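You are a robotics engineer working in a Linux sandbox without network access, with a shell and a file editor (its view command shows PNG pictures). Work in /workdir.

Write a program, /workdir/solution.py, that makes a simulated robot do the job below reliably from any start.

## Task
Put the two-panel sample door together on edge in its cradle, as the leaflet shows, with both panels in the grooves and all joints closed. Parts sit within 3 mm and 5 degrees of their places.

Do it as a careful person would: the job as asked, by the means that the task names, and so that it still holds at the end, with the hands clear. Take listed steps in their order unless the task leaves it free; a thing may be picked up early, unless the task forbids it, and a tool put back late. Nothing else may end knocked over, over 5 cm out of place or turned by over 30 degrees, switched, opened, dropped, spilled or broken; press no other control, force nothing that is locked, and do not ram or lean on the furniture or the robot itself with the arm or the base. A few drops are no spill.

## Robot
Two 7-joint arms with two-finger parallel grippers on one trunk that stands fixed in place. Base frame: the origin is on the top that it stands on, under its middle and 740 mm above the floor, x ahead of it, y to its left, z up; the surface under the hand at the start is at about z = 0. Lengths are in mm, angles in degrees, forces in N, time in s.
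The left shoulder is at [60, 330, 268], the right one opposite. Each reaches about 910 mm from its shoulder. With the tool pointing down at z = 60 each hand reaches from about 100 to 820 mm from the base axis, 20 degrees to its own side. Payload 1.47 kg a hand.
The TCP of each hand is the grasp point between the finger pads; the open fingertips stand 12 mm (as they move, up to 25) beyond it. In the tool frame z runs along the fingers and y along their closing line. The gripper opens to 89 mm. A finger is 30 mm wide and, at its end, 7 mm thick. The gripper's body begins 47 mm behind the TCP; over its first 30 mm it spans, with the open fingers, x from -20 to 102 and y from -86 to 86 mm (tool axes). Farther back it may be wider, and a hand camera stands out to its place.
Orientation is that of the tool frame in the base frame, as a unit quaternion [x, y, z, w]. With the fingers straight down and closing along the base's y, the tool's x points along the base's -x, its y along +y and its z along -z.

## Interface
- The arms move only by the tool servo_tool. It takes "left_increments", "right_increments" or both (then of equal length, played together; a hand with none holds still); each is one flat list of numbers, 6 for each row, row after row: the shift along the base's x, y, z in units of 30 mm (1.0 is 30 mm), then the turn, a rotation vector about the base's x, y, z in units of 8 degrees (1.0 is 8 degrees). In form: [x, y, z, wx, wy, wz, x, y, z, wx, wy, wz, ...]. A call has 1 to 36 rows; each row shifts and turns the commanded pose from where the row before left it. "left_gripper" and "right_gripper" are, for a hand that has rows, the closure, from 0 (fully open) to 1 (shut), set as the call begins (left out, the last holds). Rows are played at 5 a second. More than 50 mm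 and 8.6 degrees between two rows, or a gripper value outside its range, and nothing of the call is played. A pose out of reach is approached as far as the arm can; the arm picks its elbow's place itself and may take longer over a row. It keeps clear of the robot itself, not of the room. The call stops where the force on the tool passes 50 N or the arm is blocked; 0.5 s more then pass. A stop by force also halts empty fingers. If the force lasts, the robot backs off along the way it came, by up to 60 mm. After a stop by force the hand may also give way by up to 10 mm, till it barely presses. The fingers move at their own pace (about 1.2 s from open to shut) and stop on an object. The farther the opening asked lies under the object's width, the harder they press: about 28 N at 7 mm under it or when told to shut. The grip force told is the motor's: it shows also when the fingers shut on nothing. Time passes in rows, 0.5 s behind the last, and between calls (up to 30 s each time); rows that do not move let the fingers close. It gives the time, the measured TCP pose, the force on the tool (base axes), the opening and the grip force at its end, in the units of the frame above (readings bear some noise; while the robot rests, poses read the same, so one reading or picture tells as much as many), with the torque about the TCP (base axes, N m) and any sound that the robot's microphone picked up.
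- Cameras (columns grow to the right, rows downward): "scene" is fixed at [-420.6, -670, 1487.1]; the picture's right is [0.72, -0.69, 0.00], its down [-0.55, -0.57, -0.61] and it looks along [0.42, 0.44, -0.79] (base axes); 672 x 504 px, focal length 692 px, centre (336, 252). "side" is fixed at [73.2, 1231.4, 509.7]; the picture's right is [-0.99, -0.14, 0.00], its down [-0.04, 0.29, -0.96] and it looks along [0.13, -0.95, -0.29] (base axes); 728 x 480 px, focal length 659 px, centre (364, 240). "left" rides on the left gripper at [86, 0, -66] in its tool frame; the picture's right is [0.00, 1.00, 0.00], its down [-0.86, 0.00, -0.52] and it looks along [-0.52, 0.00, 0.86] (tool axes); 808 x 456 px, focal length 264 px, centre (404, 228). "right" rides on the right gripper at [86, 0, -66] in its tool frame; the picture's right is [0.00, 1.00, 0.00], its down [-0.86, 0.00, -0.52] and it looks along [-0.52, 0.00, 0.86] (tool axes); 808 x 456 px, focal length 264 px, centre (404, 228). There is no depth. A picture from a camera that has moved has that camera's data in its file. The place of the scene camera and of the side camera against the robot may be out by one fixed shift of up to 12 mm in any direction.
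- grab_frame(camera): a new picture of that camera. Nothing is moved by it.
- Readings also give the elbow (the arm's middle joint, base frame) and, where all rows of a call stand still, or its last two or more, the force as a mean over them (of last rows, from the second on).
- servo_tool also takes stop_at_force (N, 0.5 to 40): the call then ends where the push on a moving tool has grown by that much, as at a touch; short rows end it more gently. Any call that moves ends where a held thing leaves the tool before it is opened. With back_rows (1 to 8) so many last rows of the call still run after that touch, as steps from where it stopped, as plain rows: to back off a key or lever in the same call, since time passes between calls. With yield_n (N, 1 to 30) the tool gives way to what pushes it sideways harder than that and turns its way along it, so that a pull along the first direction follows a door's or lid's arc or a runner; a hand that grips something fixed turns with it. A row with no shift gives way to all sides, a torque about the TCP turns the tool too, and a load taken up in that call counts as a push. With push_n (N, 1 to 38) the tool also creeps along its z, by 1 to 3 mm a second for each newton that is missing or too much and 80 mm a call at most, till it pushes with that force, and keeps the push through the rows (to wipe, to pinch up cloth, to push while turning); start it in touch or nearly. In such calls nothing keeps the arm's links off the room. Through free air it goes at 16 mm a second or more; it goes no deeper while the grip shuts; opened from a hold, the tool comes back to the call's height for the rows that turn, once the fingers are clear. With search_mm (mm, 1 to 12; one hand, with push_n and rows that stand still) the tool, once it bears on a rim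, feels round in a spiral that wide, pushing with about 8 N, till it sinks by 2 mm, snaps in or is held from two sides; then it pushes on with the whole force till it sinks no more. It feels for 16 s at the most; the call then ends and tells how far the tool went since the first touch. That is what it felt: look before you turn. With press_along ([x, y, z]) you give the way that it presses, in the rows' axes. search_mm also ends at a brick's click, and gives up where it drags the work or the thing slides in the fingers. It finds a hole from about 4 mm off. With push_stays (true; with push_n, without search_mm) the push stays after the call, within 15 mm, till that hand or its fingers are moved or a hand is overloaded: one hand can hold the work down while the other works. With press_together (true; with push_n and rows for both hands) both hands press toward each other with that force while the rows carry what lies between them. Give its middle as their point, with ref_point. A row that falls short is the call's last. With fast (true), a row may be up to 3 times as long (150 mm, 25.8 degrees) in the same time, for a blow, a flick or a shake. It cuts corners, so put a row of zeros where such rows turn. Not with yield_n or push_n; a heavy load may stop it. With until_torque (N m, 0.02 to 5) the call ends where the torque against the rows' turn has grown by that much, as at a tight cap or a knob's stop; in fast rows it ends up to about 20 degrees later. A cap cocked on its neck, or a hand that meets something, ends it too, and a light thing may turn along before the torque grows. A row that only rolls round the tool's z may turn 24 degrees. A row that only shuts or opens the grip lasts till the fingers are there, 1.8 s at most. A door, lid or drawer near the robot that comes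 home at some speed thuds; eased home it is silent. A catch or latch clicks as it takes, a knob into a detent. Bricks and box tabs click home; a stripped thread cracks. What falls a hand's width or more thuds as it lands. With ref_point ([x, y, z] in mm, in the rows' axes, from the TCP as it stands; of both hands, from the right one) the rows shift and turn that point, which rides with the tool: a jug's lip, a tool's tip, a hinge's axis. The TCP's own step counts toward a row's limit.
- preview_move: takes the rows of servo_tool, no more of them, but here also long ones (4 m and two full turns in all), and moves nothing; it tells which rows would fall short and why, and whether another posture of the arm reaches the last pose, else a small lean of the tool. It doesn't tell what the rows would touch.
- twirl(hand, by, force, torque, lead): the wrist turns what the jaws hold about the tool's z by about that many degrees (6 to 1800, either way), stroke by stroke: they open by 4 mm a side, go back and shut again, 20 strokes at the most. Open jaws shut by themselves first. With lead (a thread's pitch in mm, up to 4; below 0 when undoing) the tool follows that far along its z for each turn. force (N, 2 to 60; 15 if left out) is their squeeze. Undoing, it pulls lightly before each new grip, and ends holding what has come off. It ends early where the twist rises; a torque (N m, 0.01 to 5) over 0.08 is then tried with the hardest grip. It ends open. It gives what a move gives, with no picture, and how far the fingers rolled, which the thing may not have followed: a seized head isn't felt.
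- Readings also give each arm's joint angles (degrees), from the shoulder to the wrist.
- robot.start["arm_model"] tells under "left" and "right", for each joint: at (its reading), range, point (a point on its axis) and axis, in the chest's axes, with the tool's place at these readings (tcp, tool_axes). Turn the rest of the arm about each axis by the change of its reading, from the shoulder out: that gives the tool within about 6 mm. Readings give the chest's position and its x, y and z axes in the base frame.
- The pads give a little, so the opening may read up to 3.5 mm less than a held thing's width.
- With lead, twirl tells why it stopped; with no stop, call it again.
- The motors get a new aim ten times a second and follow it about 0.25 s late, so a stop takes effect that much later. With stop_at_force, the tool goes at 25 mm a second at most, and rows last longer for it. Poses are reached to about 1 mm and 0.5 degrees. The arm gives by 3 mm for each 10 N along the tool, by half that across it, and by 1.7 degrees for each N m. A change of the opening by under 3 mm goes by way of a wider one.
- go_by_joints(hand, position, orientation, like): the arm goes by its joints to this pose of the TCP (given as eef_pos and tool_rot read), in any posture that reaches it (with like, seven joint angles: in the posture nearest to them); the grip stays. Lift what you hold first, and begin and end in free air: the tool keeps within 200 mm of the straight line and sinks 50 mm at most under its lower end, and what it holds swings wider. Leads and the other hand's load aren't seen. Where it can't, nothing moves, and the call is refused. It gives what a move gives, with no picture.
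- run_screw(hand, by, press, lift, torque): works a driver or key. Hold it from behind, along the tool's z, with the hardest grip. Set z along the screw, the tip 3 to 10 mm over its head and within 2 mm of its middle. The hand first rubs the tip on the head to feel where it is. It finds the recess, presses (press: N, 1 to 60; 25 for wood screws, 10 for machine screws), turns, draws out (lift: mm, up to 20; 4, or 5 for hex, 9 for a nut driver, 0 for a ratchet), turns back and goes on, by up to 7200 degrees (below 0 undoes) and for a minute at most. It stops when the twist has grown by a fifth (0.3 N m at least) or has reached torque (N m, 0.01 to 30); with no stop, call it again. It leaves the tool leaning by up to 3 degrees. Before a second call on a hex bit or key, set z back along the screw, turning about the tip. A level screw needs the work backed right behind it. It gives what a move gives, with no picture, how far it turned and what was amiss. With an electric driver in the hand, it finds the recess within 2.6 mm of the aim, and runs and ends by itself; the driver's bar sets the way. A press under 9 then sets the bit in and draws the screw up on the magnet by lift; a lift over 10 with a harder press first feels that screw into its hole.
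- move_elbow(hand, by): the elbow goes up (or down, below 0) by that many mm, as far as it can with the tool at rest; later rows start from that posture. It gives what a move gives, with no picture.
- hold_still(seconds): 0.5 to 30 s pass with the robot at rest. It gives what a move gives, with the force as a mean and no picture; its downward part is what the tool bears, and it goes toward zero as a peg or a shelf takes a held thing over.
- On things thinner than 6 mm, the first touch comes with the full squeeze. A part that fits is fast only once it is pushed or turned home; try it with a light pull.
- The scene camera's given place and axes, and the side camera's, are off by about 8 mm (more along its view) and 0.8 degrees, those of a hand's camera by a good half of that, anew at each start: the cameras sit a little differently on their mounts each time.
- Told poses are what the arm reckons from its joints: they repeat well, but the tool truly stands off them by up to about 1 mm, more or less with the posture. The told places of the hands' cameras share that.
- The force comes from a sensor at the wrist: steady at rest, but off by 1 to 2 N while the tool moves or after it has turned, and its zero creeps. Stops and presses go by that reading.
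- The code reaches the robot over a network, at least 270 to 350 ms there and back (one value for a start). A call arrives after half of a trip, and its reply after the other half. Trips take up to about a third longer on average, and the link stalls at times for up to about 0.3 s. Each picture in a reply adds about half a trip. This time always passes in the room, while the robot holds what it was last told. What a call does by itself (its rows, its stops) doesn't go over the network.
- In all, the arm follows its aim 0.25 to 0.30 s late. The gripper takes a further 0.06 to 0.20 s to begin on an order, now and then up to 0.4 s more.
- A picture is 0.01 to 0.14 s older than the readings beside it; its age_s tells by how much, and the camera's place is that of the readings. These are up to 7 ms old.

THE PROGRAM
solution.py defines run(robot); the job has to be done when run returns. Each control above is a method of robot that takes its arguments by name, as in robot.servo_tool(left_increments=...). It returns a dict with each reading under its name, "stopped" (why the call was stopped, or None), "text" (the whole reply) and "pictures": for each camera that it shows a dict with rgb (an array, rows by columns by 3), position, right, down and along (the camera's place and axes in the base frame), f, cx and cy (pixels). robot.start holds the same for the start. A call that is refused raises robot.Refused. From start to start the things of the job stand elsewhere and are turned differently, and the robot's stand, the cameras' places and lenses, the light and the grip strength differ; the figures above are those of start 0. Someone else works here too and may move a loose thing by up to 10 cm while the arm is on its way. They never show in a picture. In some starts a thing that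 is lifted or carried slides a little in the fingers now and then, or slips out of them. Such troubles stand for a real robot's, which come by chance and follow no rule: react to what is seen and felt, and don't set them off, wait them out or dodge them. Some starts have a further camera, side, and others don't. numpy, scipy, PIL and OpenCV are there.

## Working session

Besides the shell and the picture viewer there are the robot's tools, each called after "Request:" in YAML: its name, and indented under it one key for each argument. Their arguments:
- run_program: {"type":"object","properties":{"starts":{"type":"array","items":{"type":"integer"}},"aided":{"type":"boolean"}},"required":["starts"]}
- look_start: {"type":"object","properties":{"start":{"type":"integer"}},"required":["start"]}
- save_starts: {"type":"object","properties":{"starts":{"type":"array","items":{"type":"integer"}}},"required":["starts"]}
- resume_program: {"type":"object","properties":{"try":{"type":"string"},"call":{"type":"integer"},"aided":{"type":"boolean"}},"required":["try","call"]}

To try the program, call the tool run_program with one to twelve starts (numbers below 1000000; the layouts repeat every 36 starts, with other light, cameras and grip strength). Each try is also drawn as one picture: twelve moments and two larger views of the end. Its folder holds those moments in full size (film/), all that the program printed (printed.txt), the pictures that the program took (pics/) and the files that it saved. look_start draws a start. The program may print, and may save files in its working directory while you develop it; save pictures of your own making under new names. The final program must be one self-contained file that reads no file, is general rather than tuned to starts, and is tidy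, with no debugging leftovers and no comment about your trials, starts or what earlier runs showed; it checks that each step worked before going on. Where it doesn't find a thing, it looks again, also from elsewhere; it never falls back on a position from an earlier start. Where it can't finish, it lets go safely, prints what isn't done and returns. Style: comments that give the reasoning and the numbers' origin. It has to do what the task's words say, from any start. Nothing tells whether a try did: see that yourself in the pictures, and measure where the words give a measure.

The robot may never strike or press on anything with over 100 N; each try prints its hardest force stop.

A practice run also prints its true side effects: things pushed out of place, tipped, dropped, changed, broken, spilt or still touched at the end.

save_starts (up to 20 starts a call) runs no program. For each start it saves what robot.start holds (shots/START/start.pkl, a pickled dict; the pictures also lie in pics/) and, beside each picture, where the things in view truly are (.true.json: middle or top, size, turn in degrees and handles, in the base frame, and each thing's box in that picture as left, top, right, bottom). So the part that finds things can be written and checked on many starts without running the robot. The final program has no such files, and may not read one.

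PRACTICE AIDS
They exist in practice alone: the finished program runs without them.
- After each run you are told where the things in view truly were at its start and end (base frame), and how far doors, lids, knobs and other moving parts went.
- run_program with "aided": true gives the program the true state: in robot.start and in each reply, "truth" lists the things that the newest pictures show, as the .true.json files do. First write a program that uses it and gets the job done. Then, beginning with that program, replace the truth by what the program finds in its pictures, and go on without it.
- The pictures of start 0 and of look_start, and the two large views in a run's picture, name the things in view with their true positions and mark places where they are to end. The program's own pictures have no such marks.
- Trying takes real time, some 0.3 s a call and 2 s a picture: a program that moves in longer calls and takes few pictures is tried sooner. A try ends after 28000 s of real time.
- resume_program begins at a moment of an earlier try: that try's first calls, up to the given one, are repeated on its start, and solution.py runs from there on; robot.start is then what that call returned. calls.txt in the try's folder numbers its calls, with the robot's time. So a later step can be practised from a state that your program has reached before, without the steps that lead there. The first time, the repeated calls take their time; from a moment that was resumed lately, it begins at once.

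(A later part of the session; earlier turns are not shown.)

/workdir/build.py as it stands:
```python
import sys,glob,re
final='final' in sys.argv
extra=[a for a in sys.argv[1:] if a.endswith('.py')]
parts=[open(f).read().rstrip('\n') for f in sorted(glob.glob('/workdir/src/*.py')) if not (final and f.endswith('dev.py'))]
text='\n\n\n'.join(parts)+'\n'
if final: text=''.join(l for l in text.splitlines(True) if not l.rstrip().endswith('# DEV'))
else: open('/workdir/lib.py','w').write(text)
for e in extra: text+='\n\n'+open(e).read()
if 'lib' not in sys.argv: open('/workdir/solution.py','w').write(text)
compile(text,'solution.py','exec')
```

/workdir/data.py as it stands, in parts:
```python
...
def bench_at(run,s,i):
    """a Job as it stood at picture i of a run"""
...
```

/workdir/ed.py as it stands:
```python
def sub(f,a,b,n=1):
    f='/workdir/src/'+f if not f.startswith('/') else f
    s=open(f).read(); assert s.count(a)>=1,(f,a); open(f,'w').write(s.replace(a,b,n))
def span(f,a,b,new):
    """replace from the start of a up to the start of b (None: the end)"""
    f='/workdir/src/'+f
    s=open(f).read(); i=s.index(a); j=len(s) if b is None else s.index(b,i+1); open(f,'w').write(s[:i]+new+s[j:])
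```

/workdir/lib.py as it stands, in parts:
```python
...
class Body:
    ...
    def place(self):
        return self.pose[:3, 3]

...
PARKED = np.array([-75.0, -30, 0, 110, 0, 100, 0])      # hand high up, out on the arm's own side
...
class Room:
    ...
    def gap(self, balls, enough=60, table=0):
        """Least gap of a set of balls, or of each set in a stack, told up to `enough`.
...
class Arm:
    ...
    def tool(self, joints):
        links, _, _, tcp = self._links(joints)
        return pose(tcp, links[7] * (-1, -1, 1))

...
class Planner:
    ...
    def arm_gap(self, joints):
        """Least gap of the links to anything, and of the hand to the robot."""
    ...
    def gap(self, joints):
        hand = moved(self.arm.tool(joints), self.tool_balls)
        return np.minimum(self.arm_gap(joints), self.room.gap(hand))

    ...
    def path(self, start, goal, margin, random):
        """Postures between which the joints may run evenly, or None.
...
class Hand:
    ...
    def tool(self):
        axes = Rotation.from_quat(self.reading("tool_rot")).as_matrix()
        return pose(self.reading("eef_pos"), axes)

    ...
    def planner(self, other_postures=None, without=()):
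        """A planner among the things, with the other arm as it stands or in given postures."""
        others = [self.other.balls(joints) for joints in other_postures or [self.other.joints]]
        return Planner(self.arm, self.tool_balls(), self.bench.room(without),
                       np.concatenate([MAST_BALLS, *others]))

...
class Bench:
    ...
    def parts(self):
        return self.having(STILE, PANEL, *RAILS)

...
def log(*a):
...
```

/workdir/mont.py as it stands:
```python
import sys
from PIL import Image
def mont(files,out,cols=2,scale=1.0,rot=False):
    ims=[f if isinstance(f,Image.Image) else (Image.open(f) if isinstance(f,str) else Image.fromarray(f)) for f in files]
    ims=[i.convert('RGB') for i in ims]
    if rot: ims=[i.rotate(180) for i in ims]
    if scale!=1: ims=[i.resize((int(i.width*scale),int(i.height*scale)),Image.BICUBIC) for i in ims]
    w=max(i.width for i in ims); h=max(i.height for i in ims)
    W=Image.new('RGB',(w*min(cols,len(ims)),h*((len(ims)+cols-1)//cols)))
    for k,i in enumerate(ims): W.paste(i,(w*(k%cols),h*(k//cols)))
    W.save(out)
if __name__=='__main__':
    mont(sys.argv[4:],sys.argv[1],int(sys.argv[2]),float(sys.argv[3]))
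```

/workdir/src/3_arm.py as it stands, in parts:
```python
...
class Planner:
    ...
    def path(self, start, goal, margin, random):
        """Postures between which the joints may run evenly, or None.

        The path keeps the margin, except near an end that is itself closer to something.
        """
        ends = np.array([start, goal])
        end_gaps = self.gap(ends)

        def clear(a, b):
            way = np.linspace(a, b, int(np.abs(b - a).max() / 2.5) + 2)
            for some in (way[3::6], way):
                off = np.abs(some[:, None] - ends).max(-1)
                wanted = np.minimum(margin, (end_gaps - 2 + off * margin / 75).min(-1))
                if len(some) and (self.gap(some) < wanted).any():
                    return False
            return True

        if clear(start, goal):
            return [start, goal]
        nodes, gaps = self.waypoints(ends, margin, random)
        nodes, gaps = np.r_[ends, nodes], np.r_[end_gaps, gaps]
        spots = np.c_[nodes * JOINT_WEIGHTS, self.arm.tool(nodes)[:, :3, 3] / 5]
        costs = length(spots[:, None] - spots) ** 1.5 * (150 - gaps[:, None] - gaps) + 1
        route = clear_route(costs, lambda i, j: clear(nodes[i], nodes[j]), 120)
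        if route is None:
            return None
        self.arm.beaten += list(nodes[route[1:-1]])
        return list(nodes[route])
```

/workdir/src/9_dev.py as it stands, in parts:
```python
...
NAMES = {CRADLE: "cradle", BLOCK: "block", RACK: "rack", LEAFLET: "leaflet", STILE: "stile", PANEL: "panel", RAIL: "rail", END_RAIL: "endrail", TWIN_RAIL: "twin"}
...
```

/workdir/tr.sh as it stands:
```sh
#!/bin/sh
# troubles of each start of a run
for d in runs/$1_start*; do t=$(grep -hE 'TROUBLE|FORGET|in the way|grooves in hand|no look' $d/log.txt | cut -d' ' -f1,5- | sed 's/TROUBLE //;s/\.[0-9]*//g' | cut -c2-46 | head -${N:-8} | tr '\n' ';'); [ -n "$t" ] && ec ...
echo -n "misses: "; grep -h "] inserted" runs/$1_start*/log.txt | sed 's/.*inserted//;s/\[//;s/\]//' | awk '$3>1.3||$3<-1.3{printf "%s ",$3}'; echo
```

Request:
run_program:
  starts: [133,110,113,116,119,122,125,128,131,134,137,140]

```text
start 133: the program ran to its end; ended at 965 s after 476 calls; force stops 0; side effects: none; picture: runs/038_start133/film.png
truly, at the start (base frame, mm): grooved door stile middle [143.0, 623.0, 23.0], turned -123.0 degrees; grooved door stile middle [198.0, 244.0, 23.0], turned -97.0 degrees; door end rail middle [454.0, 693.0, 22.0], turned 140.0 degrees; twin-grooved door rail middle [542.0, 636.0, 10.0], turned 26.0 degrees; door end rail middle [595.0, 769.0, 10.0], turned 52.0 degrees; small primed panel middle [320.0, 150.0, 78.0], turned -90.0 degrees; small primed panel middle [390.0, 150.0, 78.0], turned -90.0 degrees; leaflet middle [535.0, 270.0, 133.0], turned -86.0 degrees
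truly, at the end (base frame, mm): grooved door stile middle [325.0, 470.0, 35.0], turned -90.0 degrees; grooved door stile middle [325.0, 471.0, 210.0], turned 90.0 degrees; door end rail middle [325.0, 323.0, 122.0], turned 90.0 degrees; twin-grooved door rail middle [325.0, 471.0, 122.0], turned 90.0 degrees; door end rail middle [325.0, 618.0, 122.0], turned -90.0 degrees; small primed panel middle [325.0, 545.0, 121.0], turned 90.0 degrees; small primed panel middle [325.0, 397.0, 121.0], turned -90.0 degrees
The door is together.

start 110: the program ran to its end; ended at 1036 s after 504 calls; force stops 0; side effects: none; picture: runs/038_start110/film.png
truly, at the start (base frame, mm): grooved door stile middle [170.0, 239.0, 23.0], turned 99.0 degrees; grooved door stile middle [210.0, -167.0, 23.0], turned -101.0 degrees; door end rail middle [485.0, 39.0, 21.0], turned 115.0 degrees; twin-grooved door rail middle [521.0, 119.0, 10.0], turned -45.0 degrees; door end rail middle [240.0, 178.0, 23.0], turned -16.0 degrees; small primed panel middle [320.0, -300.0, 78.0], turned -90.0 degrees; small primed panel middle [390.0, -298.0, 78.0], turned -90.0 degrees; leaflet middle [574.0, -203.0, 133.0], turned -94.0 degrees
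truly, at the end (base frame, mm): grooved door stile middle [325.0, 20.0, 35.0], turned -90.0 degrees; grooved door stile middle [325.0, 20.0, 210.0], turned 90.0 degrees; door end rail middle [325.0, 167.0, 122.0], turned -89.0 degrees; twin-grooved door rail middle [325.0, 20.0, 122.0], turned 90.0 degrees; door end rail middle [325.0, -128.0, 122.0], turned 90.0 degrees; small primed panel middle [326.0, 93.0, 121.0], turned 90.0 degrees; small primed panel middle [325.0, -53.0, 121.0], turned -90.0 degrees; thick washer middle [240.0, -745.0, 24.0], turned -90.0 degrees
The door is together.

start 113: the program ran to its end; ended at 936 s after 491 calls; force stops 0; side effects: none; picture: runs/038_start113/film.png
truly, at the start (base frame, mm): grooved door stile middle [361.0, 195.0, 23.0], turned -8.0 degrees; grooved door stile middle [213.0, -148.0, 23.0], turned -81.0 degrees; door end rail middle [114.0, 166.0, 10.0], turned 117.0 degrees; twin-grooved door rail middle [609.0, 238.0, 10.0], turned 26.0 degrees; door end rail middle [427.0, 32.0, 10.0], turned 7.0 degrees; small primed panel middle [321.0, -350.0, 78.0], turned -90.0 degrees; small primed panel middle [390.0, -350.0, 78.0], turned -90.0 degrees; leaflet middle [559.0, -359.0, 133.0], turned -90.0 degrees
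truly, at the end (base frame, mm): grooved door stile middle [325.0, -30.0, 35.0], turned -90.0 degrees; grooved door stile middle [325.0, -30.0, 210.0], turned -90.0 degrees; door end rail middle [325.0, 118.0, 122.0], turned -90.0 degrees; twin-grooved door rail middle [325.0, -30.0, 122.0], turned 90.0 degrees; door end rail middle [326.0, -177.0, 122.0], turned 90.0 degrees; small primed panel middle [325.0, 43.0, 121.0], turned -90.0 degrees; small primed panel middle [325.0, -103.0, 121.0], turned -90.0 degrees
The door is together.

start 116: the program ran to its end; ended at 920 s after 450 calls; force stops 0; side effects: none; picture: runs/038_start116/film.png
truly, at the start (base frame, mm): grooved door stile middle [207.0, 244.0, 23.0], turned -90.0 degrees; grooved door stile middle [176.0, -195.0, 23.0], turned -77.0 degrees; door end rail middle [403.0, 413.0, 10.0], turned 48.0 degrees; twin-grooved door rail middle [86.0, 171.0, 10.0], turned -135.0 degrees; door end rail middle [397.0, 146.0, 10.0], turned 12.0 degrees; small primed panel middle [270.0, -300.0, 78.0], turned -90.0 degrees; small primed panel middle [340.0, -300.0, 78.0], turned -90.0 degrees; leaflet middle [503.0, -245.0, 133.0], turned -84.0 degrees
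truly, at the end (base frame, mm): grooved door stile middle [275.0, 20.0, 35.0], turned 90.0 degrees; grooved door stile middle [275.0, 20.0, 210.0], turned -90.0 degrees; door end rail middle [275.0, 167.0, 122.0], turned -90.0 degrees; twin-grooved door rail middle [275.0, 20.0, 122.0], turned 90.0 degrees; door end rail middle [275.0, -128.0, 122.0], turned 90.0 degrees; small primed panel middle [275.0, 93.0, 121.0], turned 90.0 degrees; small primed panel middle [275.0, -54.0, 121.0], turned 90.0 degrees; thick washer middle [190.0, -745.0, 24.0], turned -90.0 degrees
The door is together.

start 119: the program ran to its end; ended at 842 s after 422 calls; force stops 0; side effects: none; picture: runs/038_start119/film.png
truly, at the start (base frame, mm): grooved door stile middle [160.0, 66.0, 23.0], turned -75.0 degrees; grooved door stile middle [255.0, -209.0, 23.0], turned -87.0 degrees; door end rail middle [572.0, 214.0, 10.0], turned -24.0 degrees; twin-grooved door rail middle [479.0, 386.0, 10.0], turned 128.0 degrees; door end rail middle [537.0, -4.0, 10.0], turned 81.0 degrees; small primed panel middle [321.0, -350.0, 78.0], turned -90.0 degrees; small primed panel middle [390.0, -350.0, 78.0], turned -90.0 degrees; leaflet middle [542.0, -336.0, 133.0], turned -99.0 degrees
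truly, at the end (base frame, mm): grooved door stile middle [325.0, -30.0, 35.0], turned -90.0 degrees; grooved door stile middle [326.0, -30.0, 210.0], turned -90.0 degrees; door end rail middle [325.0, 118.0, 122.0], turned -90.0 degrees; twin-grooved door rail middle [325.0, -30.0, 122.0], turned -90.0 degrees; door end rail middle [326.0, -178.0, 122.0], turned 90.0 degrees; small primed panel middle [325.0, 44.0, 121.0], turned 90.0 degrees; small primed panel middle [326.0, -104.0, 121.0], turned 90.0 degrees
The door is together.

start 122: the program ran to its end; ended at 1278 s after 606 calls; force stops 0; side effects: none; picture: runs/038_start122/film.png
truly, at the start (base frame, mm): grooved door stile middle [194.0, 59.0, 23.0], turned 99.0 degrees; grooved door stile middle [182.0, -341.0, 23.0], turned -77.0 degrees; door end rail middle [335.0, 282.0, 10.0], turned 86.0 degrees; twin-grooved door rail middle [552.0, 93.0, 10.0], turned 169.0 degrees; door end rail middle [266.0, 11.0, 16.0], turned -5.0 degrees; small primed panel middle [321.0, -450.0, 78.0], turned -90.0 degrees; small primed panel middle [390.0, -450.0, 78.0], turned -90.0 degrees; leaflet middle [574.0, -477.0, 133.0], turned -84.0 degrees
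truly, at the end (base frame, mm): grooved door stile middle [325.0, -130.0, 35.0], turned 90.0 degrees; grooved door stile middle [325.0, -130.0, 210.0], turned -90.0 degrees; door end rail middle [325.0, -278.0, 122.0], turned 91.0 degrees; twin-grooved door rail middle [325.0, -130.0, 122.0], turned 89.0 degrees; door end rail middle [325.0, 17.0, 122.0], turned -90.0 degrees; small primed panel middle [325.0, -204.0, 121.0], turned 90.0 degrees; small primed panel middle [326.0, -57.0, 121.0], turned 90.0 degrees
The door is together.

start 125: the program ran to its end; ended at 883 s after 444 calls; force stops 0; side effects: none; picture: runs/038_start125/film.png
truly, at the start (base frame, mm): grooved door stile middle [121.0, 36.0, 23.0], turned -94.0 degrees; grooved door stile middle [197.0, -205.0, 23.0], turned -88.0 degrees; door end rail middle [361.0, -18.0, 10.0], turned -2.0 degrees; twin-grooved door rail middle [532.0, 219.0, 23.0], turned -114.0 degrees; door end rail middle [509.0, 284.0, 10.0], turned 91.0 degrees; small primed panel middle [271.0, -350.0, 78.0], turned -90.0 degrees; small primed panel middle [340.0, -350.0, 78.0], turned -90.0 degrees; leaflet middle [503.0, -353.0, 133.0], turned -102.0 degrees
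truly, at the end (base frame, mm): grooved door stile middle [275.0, -30.0, 35.0], turned -90.0 degrees; grooved door stile middle [275.0, -31.0, 210.0], turned -90.0 degrees; door end rail middle [275.0, -178.0, 122.0], turned 90.0 degrees; twin-grooved door rail middle [275.0, -31.0, 122.0], turned -90.0 degrees; door end rail middle [275.0, 117.0, 122.0], turned -90.0 degrees; small primed panel middle [275.0, -104.0, 121.0], turned -90.0 degrees; small primed panel middle [275.0, 44.0, 121.0], turned -90.0 degrees
The door is together.

start 128: the program ran to its end; ended at 1052 s after 497 calls; force stops 0; side effects: none; picture: runs/038_start128/film.png
truly, at the start (base frame, mm): grooved door stile middle [190.0, 542.0, 23.0], turned -132.0 degrees; grooved door stile middle [151.0, 132.0, 23.0], turned -97.0 degrees; door end rail middle [472.0, 328.0, 10.0], turned -85.0 degrees; twin-grooved door rail middle [229.0, 277.0, 10.0], turned -4.0 degrees; door end rail middle [536.0, 554.0, 10.0], turned -7.0 degrees; small primed panel middle [320.0, -50.0, 78.0], turned -90.0 degrees; small primed panel middle [390.0, -50.0, 78.0], turned -90.0 degrees; leaflet middle [588.0, 49.0, 133.0], turned -99.0 degrees
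truly, at the end (base frame, mm): grooved door stile middle [325.0, 270.0, 35.0], turned 90.0 degrees; grooved door stile middle [325.0, 270.0, 210.0], turned -90.0 degrees; door end rail middle [326.0, 123.0, 122.0], turned 90.0 degrees; twin-grooved door rail middle [325.0, 270.0, 122.0], turned 90.0 degrees; door end rail middle [325.0, 418.0, 122.0], turned -90.0 degrees; small primed panel middle [325.0, 197.0, 121.0], turned -90.0 degrees; small primed panel middle [325.0, 345.0, 121.0], turned -90.0 degrees; thick washer middle [240.0, -545.0, 24.0], turned -90.0 degrees; thick washer middle [240.0, -495.0, 24.0], turned -90.0 degrees
The door is together.

start 131: the program ran to its end; ended at 876 s after 429 calls; force stops 0; side effects: none; picture: runs/038_start131/film.png
truly, at the start (base frame, mm): grooved door stile middle [104.0, 4.0, 23.0], turned -99.0 degrees; grooved door stile middle [186.0, -146.0, 23.0], turned -91.0 degrees; door end rail middle [408.0, 23.0, 10.0], turned -16.0 degrees; twin-grooved door rail middle [604.0, 222.0, 10.0], turned -93.0 degrees; door end rail middle [498.0, 175.0, 10.0], turned 83.0 degrees; small primed panel middle [320.0, -350.0, 78.0], turned -90.0 degrees; small primed panel middle [390.0, -350.0, 78.0], turned -90.0 degrees; leaflet middle [601.0, -233.0, 133.0], turned -92.0 degrees
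truly, at the end (base frame, mm): grooved door stile middle [325.0, -30.0, 35.0], turned 90.0 degrees; grooved door stile middle [325.0, -30.0, 210.0], turned -90.0 degrees; door end rail middle [325.0, 118.0, 122.0], turned -90.0 degrees; twin-grooved door rail middle [325.0, -30.0, 122.0], turned -90.0 degrees; door end rail middle [325.0, -177.0, 122.0], turned 91.0 degrees; small primed panel middle [324.0, -104.0, 121.0], turned -90.0 degrees; small primed panel middle [325.0, 44.0, 121.0], turned 90.0 degrees
The door is together.

start 134: the program ran to its end; ended at 872 s after 424 calls; force stops 0; side effects: none; picture: runs/038_start134/film.png
truly, at the start (base frame, mm): grooved door stile middle [118.0, 88.0, 23.0], turned 74.0 degrees; grooved door stile middle [181.0, -318.0, 23.0], turned -98.0 degrees; door end rail middle [366.0, -6.0, 10.0], turned -177.0 degrees; twin-grooved door rail middle [459.0, 71.0, 10.0], turned -9.0 degrees; door end rail middle [319.0, 352.0, 10.0], turned 82.0 degrees; small primed panel middle [271.0, -400.0, 78.0], turned -90.0 degrees; small primed panel middle [340.0, -400.0, 78.0], turned -90.0 degrees; leaflet middle [490.0, -396.0, 133.0], turned -81.0 degrees
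truly, at the end (base frame, mm): grooved door stile middle [275.0, -80.0, 35.0], turned -90.0 degrees; grooved door stile middle [275.0, -79.0, 210.0], turned -90.0 degrees; door end rail middle [275.0, -227.0, 122.0], turned 91.0 degrees; twin-grooved door rail middle [275.0, -79.0, 122.0], turned -90.0 degrees; door end rail middle [275.0, 68.0, 122.0], turned -90.0 degrees; small primed panel middle [275.0, -5.0, 121.0], turned 90.0 degrees; small primed panel middle [275.0, -152.0, 121.0], turned 90.0 degrees
The door is together.

start 137: the program ran to its end; ended at 1414 s after 673 calls; force stops 0; side effects: none; picture: runs/038_start137/film.png
truly, at the start (base frame, mm): grooved door stile middle [122.0, 2.0, 23.0], turned -85.0 degrees; grooved door stile middle [196.0, -227.0, 23.0], turned -88.0 degrees; door end rail middle [415.0, 329.0, 10.0], turned -98.0 degrees; twin-grooved door rail middle [376.0, 119.0, 32.0], turned -153.0 degrees; door end rail middle [415.0, 88.0, 10.0], turned 162.0 degrees; small primed panel middle [271.0, -400.0, 78.0], turned -90.0 degrees; small primed panel middle [340.0, -400.0, 78.0], turned -90.0 degrees; leaflet middle [499.0, -419.0, 133.0], turned -82.0 degrees
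truly, at the end (base frame, mm): grooved door stile middle [275.0, -80.0, 35.0], turned 90.0 degrees; grooved door stile middle [275.0, -80.0, 210.0], turned -90.0 degrees; door end rail middle [275.0, -227.0, 122.0], turned 90.0 degrees; twin-grooved door rail middle [275.0, -80.0, 122.0], turned -90.0 degrees; door end rail middle [275.0, 67.0, 122.0], turned -91.0 degrees; small primed panel middle [275.0, -7.0, 121.0], turned 90.0 degrees; small primed panel middle [275.0, -153.0, 121.0], turned 90.0 degrees
The door is together.

start 140: the program ran to its end; ended at 840 s after 419 calls; force stops 1, the hardest at 50 N; side effects: none; picture: runs/038_start140/film.png
truly, at the start (base frame, mm): grooved door stile middle [112.0, 574.0, 23.0], turned 67.0 degrees; grooved door stile middle [217.0, 134.0, 23.0], turned -84.0 degrees; door end rail middle [413.0, 369.0, 10.0], turned -176.0 degrees; twin-grooved door rail middle [549.0, 498.0, 10.0], turned -45.0 degrees; door end rail middle [420.0, 559.0, 10.0], turned -122.0 degrees; small primed panel middle [320.0, 50.0, 78.0], turned -90.0 degrees; small primed panel middle [390.0, 50.0, 78.0], turned -90.0 degrees; leaflet middle [578.0, 187.0, 133.0], turned -87.0 degrees
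truly, at the end (base frame, mm): grooved door stile middle [325.0, 371.0, 35.0], turned 90.0 degrees; grooved door stile middle [325.0, 371.0, 210.0], turned 90.0 degrees; door end rail middle [325.0, 223.0, 122.0], turned 90.0 degrees; twin-grooved door rail middle [325.0, 371.0, 122.0], turned -90.0 degrees; door end rail middle [325.0, 518.0, 122.0], turned -90.0 degrees; small primed panel middle [325.0, 297.0, 121.0], turned -90.0 degrees; small primed panel middle [325.0, 445.0, 121.0], turned -90.0 degrees; leaflet middle [578.0, 187.0, 133.0], turned -87.0 degrees
The door is together.
```

```bash
cd /workdir; ./tr.sh 038; grep -n -B14 -A8 "passed its limit" runs/038_start140/log.txt | sed 's/array//g' | cut -c1-260 | tail -32
```

```text
110: c127 == advance middle rail endrail [485 38 2;c168 FORGET endrail [470 449 20];c198 grooves in hand 0 [1 1];c202 grooves in hand 0 [1 1];
113: c193 grooves in hand 1 [1 1];c241 grooves in hand 1 [-0 1];c296 grooves in hand 1 [-0 1];
116: c162 grooves in hand 0 [-0 1];c170 grooves in hand 1 [-0 1 ];c177 grooves in hand 0 [0 1 ];c344 the right arm finds no clear way;
122: c155 grooves in hand 0 [1 1];c163 grooves in hand 1 [1 1];c167 grooves in hand 1 [1 1];c269 grooves in hand 1 [-0 2 ];c385 grooves in hand 0 [0 0 ];c393 grooves in hand 1 [ 0 -0];c393 a rail's grooves aren't where they seeme;
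125: c161 grooves in hand 1 [3 1];c212 grooves in hand 1 [-0 1];c254 grooves in hand 0 [0 1];c259 grooves in hand 1 [0 2];
128: c151 FORGET twin [229 277 9];c151 a part is no longer where it was;
133: c47 no look at [325 469 -0] [-0 0 0];c116 == advance middle rail endrail [453 691 ;c184 grooves in hand 0 [1 1];c232 grooves in hand 0 [-0 0];c236 grooves in hand 0 [-1 0];c284 grooves in hand 1 [-0 0];
137: c128 no look at [550 69 22 ] [0 0 0];c147 a part has slipped out of the fingers;c148 FORGET stile [550 68 85];c313 grooves in hand 0 [1 1];c360 grooves in hand 0 [-1 1];c404 a part has slipped out of the fingers;c405 FORGET endrail [315 83 190];c591 the left arm finds no clear way;
misses: 137.01 8.13 137.79 138.47 8.45 5.28 19.48 8. 
280-[c393 p91 t804 u114] leg right [ 546. -356. 421.] [-10. -8. 16. 99. -21. 77. -47.] off 1 open 88.80
281-[c394 p91 t805 u114] leg right [530. 4. 403.] [ 21. 4. 25. 94. -31. 66. -72.] off 11 open 88.80
282-[c395 p91 t807 u114] leg right [239. 301. 385.] [ 52. 15. 34. 88. -41. 55. -96.] off 1 open 88.80
283-[c396 p91 t809 u114] leg right [239. 301. 345.] [ 51. 15. 33. 94. -43. 50. -92.] off 1 open 88.80
284-[c400 p93 t812 u115] held 2 moved [ 0.14 1.46 -0.6 -0.03 -1.91 0.27] share 0.89 shown [1 1 1 1 1 1] [0. 0. 0. 0. 0. 0.] [ 0.15 -0.06 0.23 -0.01 0.03 0.03]
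285-[c401 p93 t816 u115] slide left [ 0.3 -2.1 -33. 0.1 1.9 -0.3] left [ 0.5 -0.2 0.4 -0. 0.2 -0.4] F [-0.1 0. -1.4] open 18.90
286-[c402 p93 t820 u115] text {} t: 820.5 left_eef_pos: [325.3, 374.3, 220.8] left_tool_rot: [0.7, 0.702, -0.102, 0.082] left_wrist_force: [0.1, -0.4, 0.7] left_torque: [0.04, -0.03, -0.03] left_opening: 18.9 left_grip_force: 27.6 left_joint angles: [-142.3, 5
287-[c402 p93 t820 u115] slide left [ 0. 0. -41. 0. 0. 0.] left [-0.1 -0.5 -7.9 0.1 0.3 -0.2] F [ 0.1 -0.4 0.7] open 18.90 stopped in row 17 (left hand): the force on the tool changed by as much as was asked; the commanded pose now lies on the row's line, as f
288-[c402 p93 t820 u115] inserted [ 0.05 0.5 -0.12 -0.06 -0.28 0.21]
289-[c407 p95 t826 u115] open_to 43.00 -> 43.20 grip 0.1 F [-0.1 -0.1 -0.1]
290-[c408 p95 t828 u115] slide left [ 2.3 -0. 70. 0. 0. 0. ] left [ 0.5 -0.1 -0.7 -0. 0.4 -0.2] F [ 0.1 -0.1 -0.1] open 43.20
291-[c412 p97 t831 u115] seated [-0.05 0.43 -0.45 0.01 -0.29 0.07] [374. 411.]
292-[c412 p97 t831 u115] grooves (([325., 222., 121.]), ([-0.57, 1.11])) (([325., 517., 122.]), ([-0.69, 1.1 ])) (([325., 369., 122.]), ([0.88, 1.17]))
293-[c413 p97 t833 u116] text {} t: 833.8 left_eef_pos: [364.3, 412.5, 255.1] left_tool_rot: [0.67, 0.711, -0.193, 0.086] left_wrist_force: [0.3, -0.3, 0.1] left_torque: [0.03, 0.04, 0.0] left_opening: 43.2 left_grip_force: 0.0 left_joint angles: [-130.6, 45.0
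294:[c413 p97 t833 u116] leg left [331. 625. 140.] [-113. 27. 71. 117. -20. 77. 81.] off 48 open 43.20 stopped (left hand): the force on the tool passed its limit at 50 N (the readings are from after the stop); the commanded pose is now the measured one
295-[c414 p97 t835 u116] leg right [537. -2. 376.] [ 19. 4. 26. 98. -33. 62. -69.] off 10 open 88.80
296-[c415 p97 t837 u116] leg right [ 549. -366. 403.] [-12. -7. 17. 102. -22. 75. -46.] off 2 open 88.80
297-[c416 p97 t839 u116] leg right [ 137. -619. 437.] [-75. -30. 0. 110. 0. 100. 0.] off 3 open 88.80
```

```bash
cd /workdir && sed -n 293p runs/038_start140/log.txt | cut -c1-1200; tail -8 runs/038_start140/calls.txt | cut -c1-420; cat src/9_dev.py; cat > t26.py <<'E'
from data import *
job,V=bench_at('038',140,96); b=job.bench; h=b.hands[0]
np.set_printoptions(suppress=True,precision=1,linewidth=150)
q0=h.joints; q1=np.array([-113,27,71,117,-20,77,81.]); P=h.planner()
print(q0, [ (NAMES[x.shape],x.place.round()) for x in b.parts()])
for q in np.linspace(q0,q1,9): print(q,h.arm.tool(q)[:3,3],P.gap(q[None]),P.arm_gap(q[None]))
E
python3 t26.py
```

```text
[c413 p97 t833 u116] text {} t: 833.8 left_eef_pos: [364.3, 412.5, 255.1] left_tool_rot: [0.67, 0.711, -0.193, 0.086] left_wrist_force: [0.3, -0.3, 0.1] left_torque: [0.03, 0.04, 0.0] left_opening: 43.2 left_grip_force: 0.0 left_joint angles: [-130.6, 45.0, 119.1, 129.6, -15.2, 85.6, 96.5
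409 829.4 s hold_still
410 829.7 s grab_frame
411 831.2 s hold_still
412 831.6 s grab_frame
413 833.8 s go_by_joints
414 835.4 s go_by_joints
415 837.3 s go_by_joints
416 839.7 s go_by_joints
import pickle, time, os
np.set_printoptions(precision=2, suppress=True, linewidth=200)
_T0 = time.time()
_LOG = {"file": None}


def log(*a):
    text = " ".join("%.2f" % x if isinstance(x, (float, np.floating)) else str(x) for x in a)
    if os.environ.get("OFFLINE"):
        print(text)
        return
    with open("log.txt", "a") as f:
        f.write("[c%d p%d t%d u%d] %s\n" % (_LOG.get("call", 0), _LOG.get("pic", -1), _LOG.get("t", 0), time.process_time(), " ".join(text.split())))


def record(*a):
    if os.environ.get("OFFLINE"):
        return
    def slim(x):
        if isinstance(x, dict):
            return {k: v for k, v in x.items() if k not in ("rgb", "pictures", "text")}
        return x
    with open("record.pkl", "ab") as f:
        pickle.dump([slim(x) for x in a], f)


VERBOSE = False
NAMES = {CRADLE: "cradle", BLOCK: "block", RACK: "rack", LEAFLET: "leaflet", STILE: "stile", PANEL: "panel", RAIL: "rail", END_RAIL: "endrail", TWIN_RAIL: "twin"}
GROOVE_LOG = []
_SEEN = {}


class Spy:
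    def __init__(self, robot):
        self.robot, self.start, self.Refused, self.count = robot, robot.start, robot.Refused, 0
        record("start", robot.start, {h: {k: v for k, v in robot.start["pictures"][h].items() if k != "rgb"} for h in ("left", "right")})

    def __getattr__(self, name):
        def call(**arguments):
            reply = getattr(self.robot, name)(**arguments)
            self.count += 1
            _LOG["call"], _LOG["t"] = self.count, reply.get("t", _LOG.get("t", 0))
            if name == "grab_frame":
                _LOG["pic"] = _LOG.get("pic", -1) + 1
                record("truth", _LOG["pic"], reply.get("truth"))
            return reply
        return call


def watch(bench, control):
    extra = {k: v for k, v in bench.state.items() if "sound" in k or "hear" in k}
    if extra or bench.state["stopped"]:
        log("    text", extra, bench.state["text"][:260].replace("\n", " "))
[-139.9   54.9  138.5  138.2  -17.9   86.9  103.5] [('panel', array([325., 444., 121.])), ('panel', array([325., 296., 121.])), ('stile', array([325., 369.,  34.])), ('stile', array([325., 369., 210.])), ('endrail', array([325., 222., 121.])), ('endrail', array([325., 517., 122.])), ('twin', array([325., 369., 122.]))]
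[-139.9   54.9  138.5  138.2  -17.9   86.9  103.5] [327.  373.9 290.8] [34.2] [47.1]
[-136.5   51.4  130.1  135.5  -18.2   85.7  100.7] [342.9 392.7 271.6] [14.2] [60.]
[-133.2   47.9  121.6  132.9  -18.4   84.4   97.9] [355.7 415.  249.2] [-6.4] [60.]
[-129.8   44.4  113.2  130.2  -18.7   83.2   95.1] [364.5 441.  225. ] [-6.8] [60.]
[-126.5   41.   104.8  127.6  -18.9   82.    92.2] [368.6 470.8 200.7] [-9.] [60.]
[-123.1   37.5   96.3  124.9  -19.2   80.7   89.4] [367.4 504.6 178. ] [-19.9] [59.1]
[-119.7   34.    87.9  122.3  -19.5   79.5   86.6] [360.7 542.  158.9] [-9.7] [56.3]
[-116.4   30.5   79.4  119.7  -19.7   78.2   83.8] [348.6 582.8 145.4] [14.3] [53.5]
[-113.   27.   71.  117.  -20.   77.   81.] [331.5 626.  139.1] [43.2] [43.2]
```

```bash
cd /workdir && cat >> t26.py <<'E'
print('parked',P.gap(PARKED[None]),P.arm_gap(PARKED[None]))
for k in range(6):
    p=P.path(q0,PARKED,30,np.random.default_rng(k))
    print(k, p and [(q.round().tolist(),round(float(P.gap(np.linspace(a,q,40)).min()))) for a,q in zip(p,p[1:])])
E
python3 t26.py | tail -7; sed -n 270,280p runs/038_start140/log.txt | cut -c1-200; tail -5 runs/038_start140/log.txt | cut -c1-200
```

```text
parked [-58.7] [-58.7]
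0 [([-121.0, 34.0, 97.0, 112.0, -43.0, 116.0, 109.0], -12), ([-75.0, -30.0, 0.0, 110.0, 0.0, 100.0, 0.0], -59)]
1 [([-101.0, 32.0, 25.0, 76.0, 22.0, 112.0, 53.0], -4), ([-75.0, -30.0, 0.0, 110.0, 0.0, 100.0, 0.0], -59)]
2 [([-101.0, 32.0, 25.0, 76.0, 22.0, 112.0, 53.0], -4), ([-75.0, -30.0, 0.0, 110.0, 0.0, 100.0, 0.0], -59)]
3 [([-121.0, 34.0, 97.0, 112.0, -43.0, 116.0, 109.0], -12), ([-75.0, -30.0, 0.0, 110.0, 0.0, 100.0, 0.0], -59)]
4 [([-101.0, 32.0, 25.0, 76.0, 22.0, 112.0, 53.0], -4), ([-75.0, -30.0, 0.0, 110.0, 0.0, 100.0, 0.0], -59)]
5 [([-101.0, 32.0, 25.0, 76.0, 22.0, 112.0, 53.0], -4), ([-75.0, -30.0, 0.0, 110.0, 0.0, 100.0, 0.0], -59)]
[c380 p89 t777 u111] leg left [196. 102. 131.] [-19. 13. 94. 136. -24. 85. 10.] off 0 open 42.80
[c381 p89 t778 u111] leg left [227. 125. 123.] [-58. 45. 117. 151. -43. 77. 8.] off 1 open 42.80
[c382 p89 t779 u111] leg left [217. 129. 105.] [-55. 49. 113. 154. -47. 77. 13.] off 0 open 42.80
[c385 p90 t785 u112] slide left [ 0.2 0. -70. 0. 0. -0. ] left [ 0.2 -0.7 0.8 -0.1 -0.1 0.2] F [0.1 0.2 0.3] open 42.80
[c388 p91 t789 u112] open_to 7.00 -> 18.90 grip 27.7 F [0.1 0. 0.2]
[c389 p91 t793 u112] slide left [-0.2 -0. 70. 0. 0. 0. ] left [ 0.6 0.1 0.2 0.1 -0.1 0.2] F [-0.2 0.1 -1.4] open 18.90
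[c390 p91 t795 u112] leg left [387. 157. 276.] [-87. 45. 126. 130. -27. 76. 54.] off 1 open 18.90
[c391 p91 t797 u112] leg left [325. 376. 327.] [-142. 54. 142. 134. -15. 90. 102.] off 2 open 18.90
[c392 p91 t798 u112] leg left [325. 376. 287.] [-143. 55. 140. 140. -17. 85. 101.] off 1 open 18.90
[c392 p91 t798 u114] watcher [3.5, 3.9, 4.6, 5.1, 5.2, 5.2, 5.9, 6.6]
[c393 p91 t804 u114] leg right [ 546. -356. 421.] [-10. -8. 16. 99. -21. 77. -47.] off 1 open 88.80
[c413 p97 t833 u116] text {} t: 833.8 left_eef_pos: [364.3, 412.5, 255.1] left_tool_rot: [0.67, 0.711, -0.193, 0.086] left_wrist_force: [0.3, -0.3, 0.1] left_torque: [0.03, 0.04, 0.0] left_opening: 43
[c413 p97 t833 u116] leg left [331. 625. 140.] [-113. 27. 71. 117. -20. 77. 81.] off 48 open 43.20 stopped (left hand): the force on the tool passed its limit at 50 N (the readings are from after the 
[c414 p97 t835 u116] leg right [537. -2. 376.] [ 19. 4. 26. 98. -33. 62. -69.] off 10 open 88.80
[c415 p97 t837 u116] leg right [ 549. -366. 403.] [-12. -7. 17. 102. -22. 75. -46.] off 2 open 88.80
[c416 p97 t839 u116] leg right [ 137. -619. 437.] [-75. -30. 0. 110. 0. 100. 0.] off 3 open 88.80
```

```bash
cd /workdir && cat > e.py <<'E'
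from ed import *
sub('3_arm.py','''        The path keeps the margin, except near an end that is itself closer to something.
        """
        ends = np.array([start, goal])
        end_gaps = self.gap(ends)
''','''        The path keeps the margin, except near an end that is itself closer to something.
        """
        ends = np.array([start, goal])
        end_gaps = self.gap(ends)
        if end_gaps[1] < -8:        # more than the balls round a panel stand out
            return None
        # The gap has 75 degrees in which to grow, but any overlap must be over within 15.
        growth = margin / 75 + np.maximum(0, -end_gaps) / 15
''')
sub('3_arm.py','(end_gaps - 2 + off * margin / 75)','(end_gaps - 2 + off * growth)')
E
python3 e.py; python3 build.py lib; python3 t26.py | tail -3; for s in 116 137; do grep -B9 -A14 "finds no clear" runs/038_start$s/log.txt | grep -v -E "text|doubt" | sed 's/array//g; s/ t[0-9]* u[0-9]*\]//' | cut -c1-200; echo; done
```

```text
3 None
4 None
5 None
[c342 p85 grooves (([ 276., -128., 121.]), ([-0.71, 1.06])) (([275., 20., 122.]), ([0.78, 1.9 ])) (([275., 167., 121.]), ([-0.56, 1.04]))
[c342 p85 == advance right panel panel [ 340.83 -299.8 79.29] wanted tilt 88
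[c342 p85 NO PATH 30 right [5.3, -46.4, 110.2, 109.1, -33.7, 82.8, 44.5] [-75.0, -30.0, 0.0, 110.0, 0.0, 100.0, 0.0] [14.8, -23.2, 35.0, 132.6, 2.9, 77.8, 135.4]
[c343 p85 leg left [379. 395. 344.] [-30. -27. 18. 121. 1. 89. 68.] off 1 open 29.90
[c344 p85 leg left [137. 619. 437.] [-75. -30. 0. 110. 0. 100. 0.] off 3 open 29.90
[c344 p85 NO PATH 30 right [5.3, -46.4, 110.2, 109.1, -33.7, 82.8, 44.5] [-75.0, -30.0, 0.0, 110.0, 0.0, 100.0, 0.0] [-72.2, -30.1, -1.7, 110.1, -0.9, 99.9, 1.2]
[c344 p85 NO PATH 22 right [5.3, -46.4, 110.2, 109.1, -33.7, 82.8, 44.5] [-75.0, -30.0, 0.0, 110.0, 0.0, 100.0, 0.0] [-72.2, -30.1, -1.7, 110.1, -0.9, 99.9, 1.2]
[c344 p85 NO PATH 15 right [5.3, -46.4, 110.2, 109.1, -33.7, 82.8, 44.5] [-75.0, -30.0, 0.0, 110.0, 0.0, 100.0, 0.0] [-72.2, -30.1, -1.7, 110.1, -0.9, 99.9, 1.2]
[c344 p85 NO PATH 12 right [5.3, -46.4, 110.2, 109.1, -33.7, 82.8, 44.5] [-75.0, -30.0, 0.0, 110.0, 0.0, 100.0, 0.0] [-72.2, -30.1, -1.7, 110.1, -0.9, 99.9, 1.2]
[c344 p85 TROUBLE the right arm finds no clear way
[c344 p85 grooves (([ 276., -128., 121.]), ([-0.71, 1.06])) (([275., 20., 122.]), ([0.78, 1.9 ])) (([275., 167., 121.]), ([-0.56, 1.04]))
[c344 p85 == advance right panel panel [ 340.83 -299.8 79.29] wanted tilt 88
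[c344 p85 NO PATH 30 right [5.3, -46.4, 110.2, 109.1, -33.7, 82.8, 44.5] [22.5, -38.3, 12.5, 152.6, -15.6, 70.8, -144.0] [-72.2, -30.1, -1.7, 110.1, -0.9, 99.9, 1.2]
[c344 p85 NO PATH 18 right [5.3, -46.4, 110.2, 109.1, -33.7, 82.8, 44.5] [22.5, -38.3, 12.5, 152.6, -15.6, 70.8, -144.0] [-72.2, -30.1, -1.7, 110.1, -0.9, 99.9, 1.2]
[c344 p85 NO PATH 30 right [5.3, -46.4, 110.2, 109.1, -33.7, 82.8, 44.5] [67.4, -18.3, -11.4, 145.5, 145.1, -62.2, 96.0] [-72.2, -30.1, -1.7, 110.1, -0.9, 99.9, 1.2]
[c344 p85 NO PATH 18 right [5.3, -46.4, 110.2, 109.1, -33.7, 82.8, 44.5] [67.4, -18.3, -11.4, 145.5, 145.1, -62.2, 96.0] [-72.2, -30.1, -1.7, 110.1, -0.9, 99.9, 1.2]
[c344 p85 NO PATH 30 right [5.3, -46.4, 110.2, 109.1, -33.7, 82.8, 44.5] [-75.0, -30.0, 0.0, 110.0, 0.0, 100.0, 0.0] [-72.2, -30.1, -1.7, 110.1, -0.9, 99.9, 1.2]
[c344 p85 NO PATH 30 right [5.3, -46.4, 110.2, 109.1, -33.7, 82.8, 44.5] [-75.0, -30.0, 0.0, 110.0, 0.0, 100.0, 0.0] [-72.2, -30.1, -1.7, 110.1, -0.9, 99.9, 1.2]
[c344 p85 NO PATH 22 right [5.3, -46.4, 110.2, 109.1, -33.7, 82.8, 44.5] [-75.0, -30.0, 0.0, 110.0, 0.0, 100.0, 0.0] [-72.2, -30.1, -1.7, 110.1, -0.9, 99.9, 1.2]
[c344 p85 NO PATH 15 right [5.3, -46.4, 110.2, 109.1, -33.7, 82.8, 44.5] [-75.0, -30.0, 0.0, 110.0, 0.0, 100.0, 0.0] [-72.2, -30.1, -1.7, 110.1, -0.9, 99.9, 1.2]
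[c345 p85 leg right [-175. -3. 214.] [ 33. -41. 107. 115. -17. 83. 46.] off 1 open 69.10
[c346 p85 leg right [-201. -141. 456.] [ 59. -36. 84. 90. -22. 121. 53.] off 0 open 69.10
[c347 p85 leg right [ 9. -183. 558.] [ 75. -49. 35. 101. -24. 121. 40.] off 5 open 69.10
[c348 p85 leg right [ 285. -285. 502.] [ 0. -40. 18. 106. -12. 111. 20.] off 0 open 69.10

[c586 p141 leg left [ 213. -115. 260.] [ 4. 5. 57. 111. 23. 74. 94.] off 0 open 43.30
[c587 p141 leg left [194. -87. 179.] [-12. 15. 87. 123. -14. 62. 30.] off 2 open 43.30
[c588 p141 leg left [ 142. -123. 212.] [-28. 24. 118. 135. -51. 51. -34.] off 2 open 43.30
[c589 p141 leg left [ 153. -178. 152.] [ 1. 40. 89. 129. -78. 53. -16.] off 2 open 43.30
[c591 p142 NO PATH 30 left [1.1, 37.2, 88.7, 129.7, -76.1, 51.0, -16.4] [-75.0, -30.0, 0.0, 110.0, 0.0, 100.0, 0.0] [-72.0, -30.0, -1.9, 110.0, -0.8, 100.1, 1.1]
[c591 p142 NO PATH 30 left [1.1, 37.2, 88.7, 129.7, -76.1, 51.0, -16.4] [-75.0, -30.0, 0.0, 110.0, 0.0, 100.0, 0.0] [-72.0, -30.0, -1.9, 110.0, -0.8, 100.1, 1.1]
[c591 p142 NO PATH 22 left [1.1, 37.2, 88.7, 129.7, -76.1, 51.0, -16.4] [-75.0, -30.0, 0.0, 110.0, 0.0, 100.0, 0.0] [-72.0, -30.0, -1.9, 110.0, -0.8, 100.1, 1.1]
[c591 p142 NO PATH 15 left [1.1, 37.2, 88.7, 129.7, -76.1, 51.0, -16.4] [-75.0, -30.0, 0.0, 110.0, 0.0, 100.0, 0.0] [-72.0, -30.0, -1.9, 110.0, -0.8, 100.1, 1.1]
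[c591 p142 NO PATH 12 left [1.1, 37.2, 88.7, 129.7, -76.1, 51.0, -16.4] [-75.0, -30.0, 0.0, 110.0, 0.0, 100.0, 0.0] [-72.0, -30.0, -1.9, 110.0, -0.8, 100.1, 1.1]
[c591 p142 TROUBLE the left arm finds no clear way
[c592 p142 slide left [-14.1 27.3 62.9 0. 0. 0. ] left [-0.1 0.9 -0.5 0.1 -0.1 -0.1] F [-0.1 -0.2 -0.1] open 43.30
[c593 p142 leg left [275. -88. 324.] [-40. 48. 125. 129. -61. 66. -46.] off 0 open 43.30
[c594 p142 leg left [437. 127. 174.] [-49. 28. 94. 124. -46. 75. -34.] off 1 open 43.30
[c595 p142 leg left [444. 409. 189.] [-58. 9. 63. 119. -30. 83. -23.] off 3 open 43.30
[c596 p142 leg left [137. 619. 437.] [-75. -30. 0. 110. 0. 100. 0.] off 2 open 43.30
[c597 p142 leg right [ 285. -289. 381.] [ 8. -43. 3. 126. -1. 101. -57.] off 1 open 30.00
[c598 p142 leg right [ 51. -164. 313.] [ 88. -55. 8. 143. -1. 101. -116.] off 0 open 30.00
[c601 p143 leg right [ 223. -308. 293.] [ 32. -51. -40. 142. 4. 103. -144.] off 0 open 30.00
[c604 p144 leg right [ 277. -302. 276.] [ 44. -48. -53. 140. 4. 94. -80.] off 1 open 30.00
[c607 p145 leg right [ 261. -133. 308.] [ 71. -34. -30. 130. 1. 90. -36.] off 1 open 30.00
[c610 p146 leg right [142. -65. 310.] [ 82. -25. -10. 126. 1. 96. -76.] off 2 open 30.00
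[c612 p147 searched [([ 153. , -176.9])] ('panel', ([275.2, -6.2, 121.5])) ('panel', ([ 275.4, -153.7, 121.8])) ('stile', ([ 196. , -226.9, 22.5])) ('endrail', ([ 275.1, -227.2, 122. ])) ('twin', ([27
[c612 p147 grooves (([ 275., -227., 122.]), ([-1.33, 1.33])) (([275., -80., 122.]), ([1.31, 1.35])) (([276., 67., 122.]), ([0. , 2.6]))
[c612 p147 == advance top stile stile [ 196.01 -226.88 22.53] wanted tilt 90
```

```bash
cd /workdir && grep "leg right" runs/038_start116/log.txt | awk -F'[c ]' '$2>305 && $2<345' | cut -c1-150; grep -B14 "c586" runs/038_start137/log.txt | grep -E "leg|advance"| cut -c1-150; cat > t26.py <<'E'
from data import *
np.set_printoptions(suppress=True,precision=0,linewidth=170)
def legs(run,s,h,upto):
    o=[]
    for l in open(f'runs/{run}_start{s}/log.txt'):
        m=re.match(r'\[c(\d+) .*\] leg '+h+r' \[.*?\] \[(.*?)\]',l)
        if m and int(m[1])<=upto: o.append(np.array(m[2].split(),float))
    return o
for s,i,h,c in ((116,85,1,342),(137,142,0,591)):
    job,V=bench_at('038',s,i); b=job.bench; H=b.hands[h]; P=H.planner([PARKED]); L=legs('038',s,H.name,c)[-6:-1][::-1]
    q=H.joints; print(s,q,H.tool[:3,3])
    for n in L: print(n,P.gap(np.linspace(q,n,12))); q=n
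E
python3 t26.py; grep -c "finds no clear" runs/0{15,16,17,35,36,37,38}_start*/log.txt | grep -v ":0"
```

```text
[c306 p73 t632 u114] leg right [-180. -112. 556.] [ 74. -31. 70. 88. -36. 114. 49.] off 1 open 69.10
[c307 p73 t634 u114] leg right [-175. -3. 214.] [ 33. -41. 107. 115. -17. 83. 46.] off 1 open 69.10
[c308 p73 t636 u114] leg right [-26. 121. 271.] [ 5. -47. 110. 109. -33. 83. 44.] off 1 open 69.10
[c582 p141 t1249 u233] == advance top stile stile [ 196.01 -226.88 22.53] wanted tilt 90
[c583 p141 t1254 u234] leg right [ 353. -409. 342.] [-28. -31. 12. 125. 1. 89. 65.] off 1 open 30.00
[c584 p141 t1257 u234] leg right [ 137. -619. 437.] [-75. -30. 0. 110. 0. 100. 0.] off 3 open 30.00
[c585 p141 t1260 u236] leg left [ 387. -102. 245.] [ -7. 21. 48. 107. 38. 65. 130.] off 2 open 43.30
[c586 p141 t1262 u236] leg left [ 213. -115. 260.] [ 4. 5. 57. 111. 23. 74. 94.] off 0 open 43.30
116 [  5. -46. 110. 109. -34.  83.  44.] [-26. 120. 271.]
[ 33. -41. 107. 115. -17.  83.  46.] [28. 30. 28. 23. 22. 21. 21. 23. 28. 37. 47. 58.]
[ 74. -31.  70.  88. -36. 114.  49.] [58. 60. 60. 60. 60. 60. 60. 60. 60. 60. 60. 60.]
[ 68. -39.  36.  68. -17. 134.  76.] [60. 50. 37. 36. 46. 60. 60. 60. 60. 60. 60. 60.]
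[ -2. -34.  17.  89.  -9. 117.  38.] [60. 60. 60. 60. 60. 60. 60. 60. 60. 60. 60. 60.]
[-75. -30.   0. 110.   0. 100.   0.] [60. 60. 60. 60. 60. 60. 60. 60. 60. 60. 60. 60.]
137 [  1.  37.  89. 130. -76.  51. -16.] [ 153. -177.  153.]
[-28.  24. 118. 135. -51.  51. -34.] [50. 50. 48. 47. 47. 48. 50. 52. 54. 56. 59. 60.]
[-12.  15.  87. 123. -14.  62.  30.] [60. 60. 54. 41. 33. 31. 35. 28. 22. 19. 18. 21.]
[  4.   5.  57. 111.  23.  74.  94.] [21. 26. 26. 30. 29. 30. 34. 39. 44. 49. 53. 57.]
[ -7.  21.  48. 107.  38.  65. 130.] [57. 45. 36. 29. 28. 31. 33. 34. 40. 49. 60. 60.]
[ -3.  18.  24. 119.  63.  89. 144.] [60. 60. 60. 60. 60. 60. 57. 55. 55. 55. 57. 60.]
runs/015_start53/log.txt:4
runs/016_start65/log.txt:1
runs/035_start31/log.txt:1
runs/038_start116/log.txt:1
runs/038_start137/log.txt:1
```

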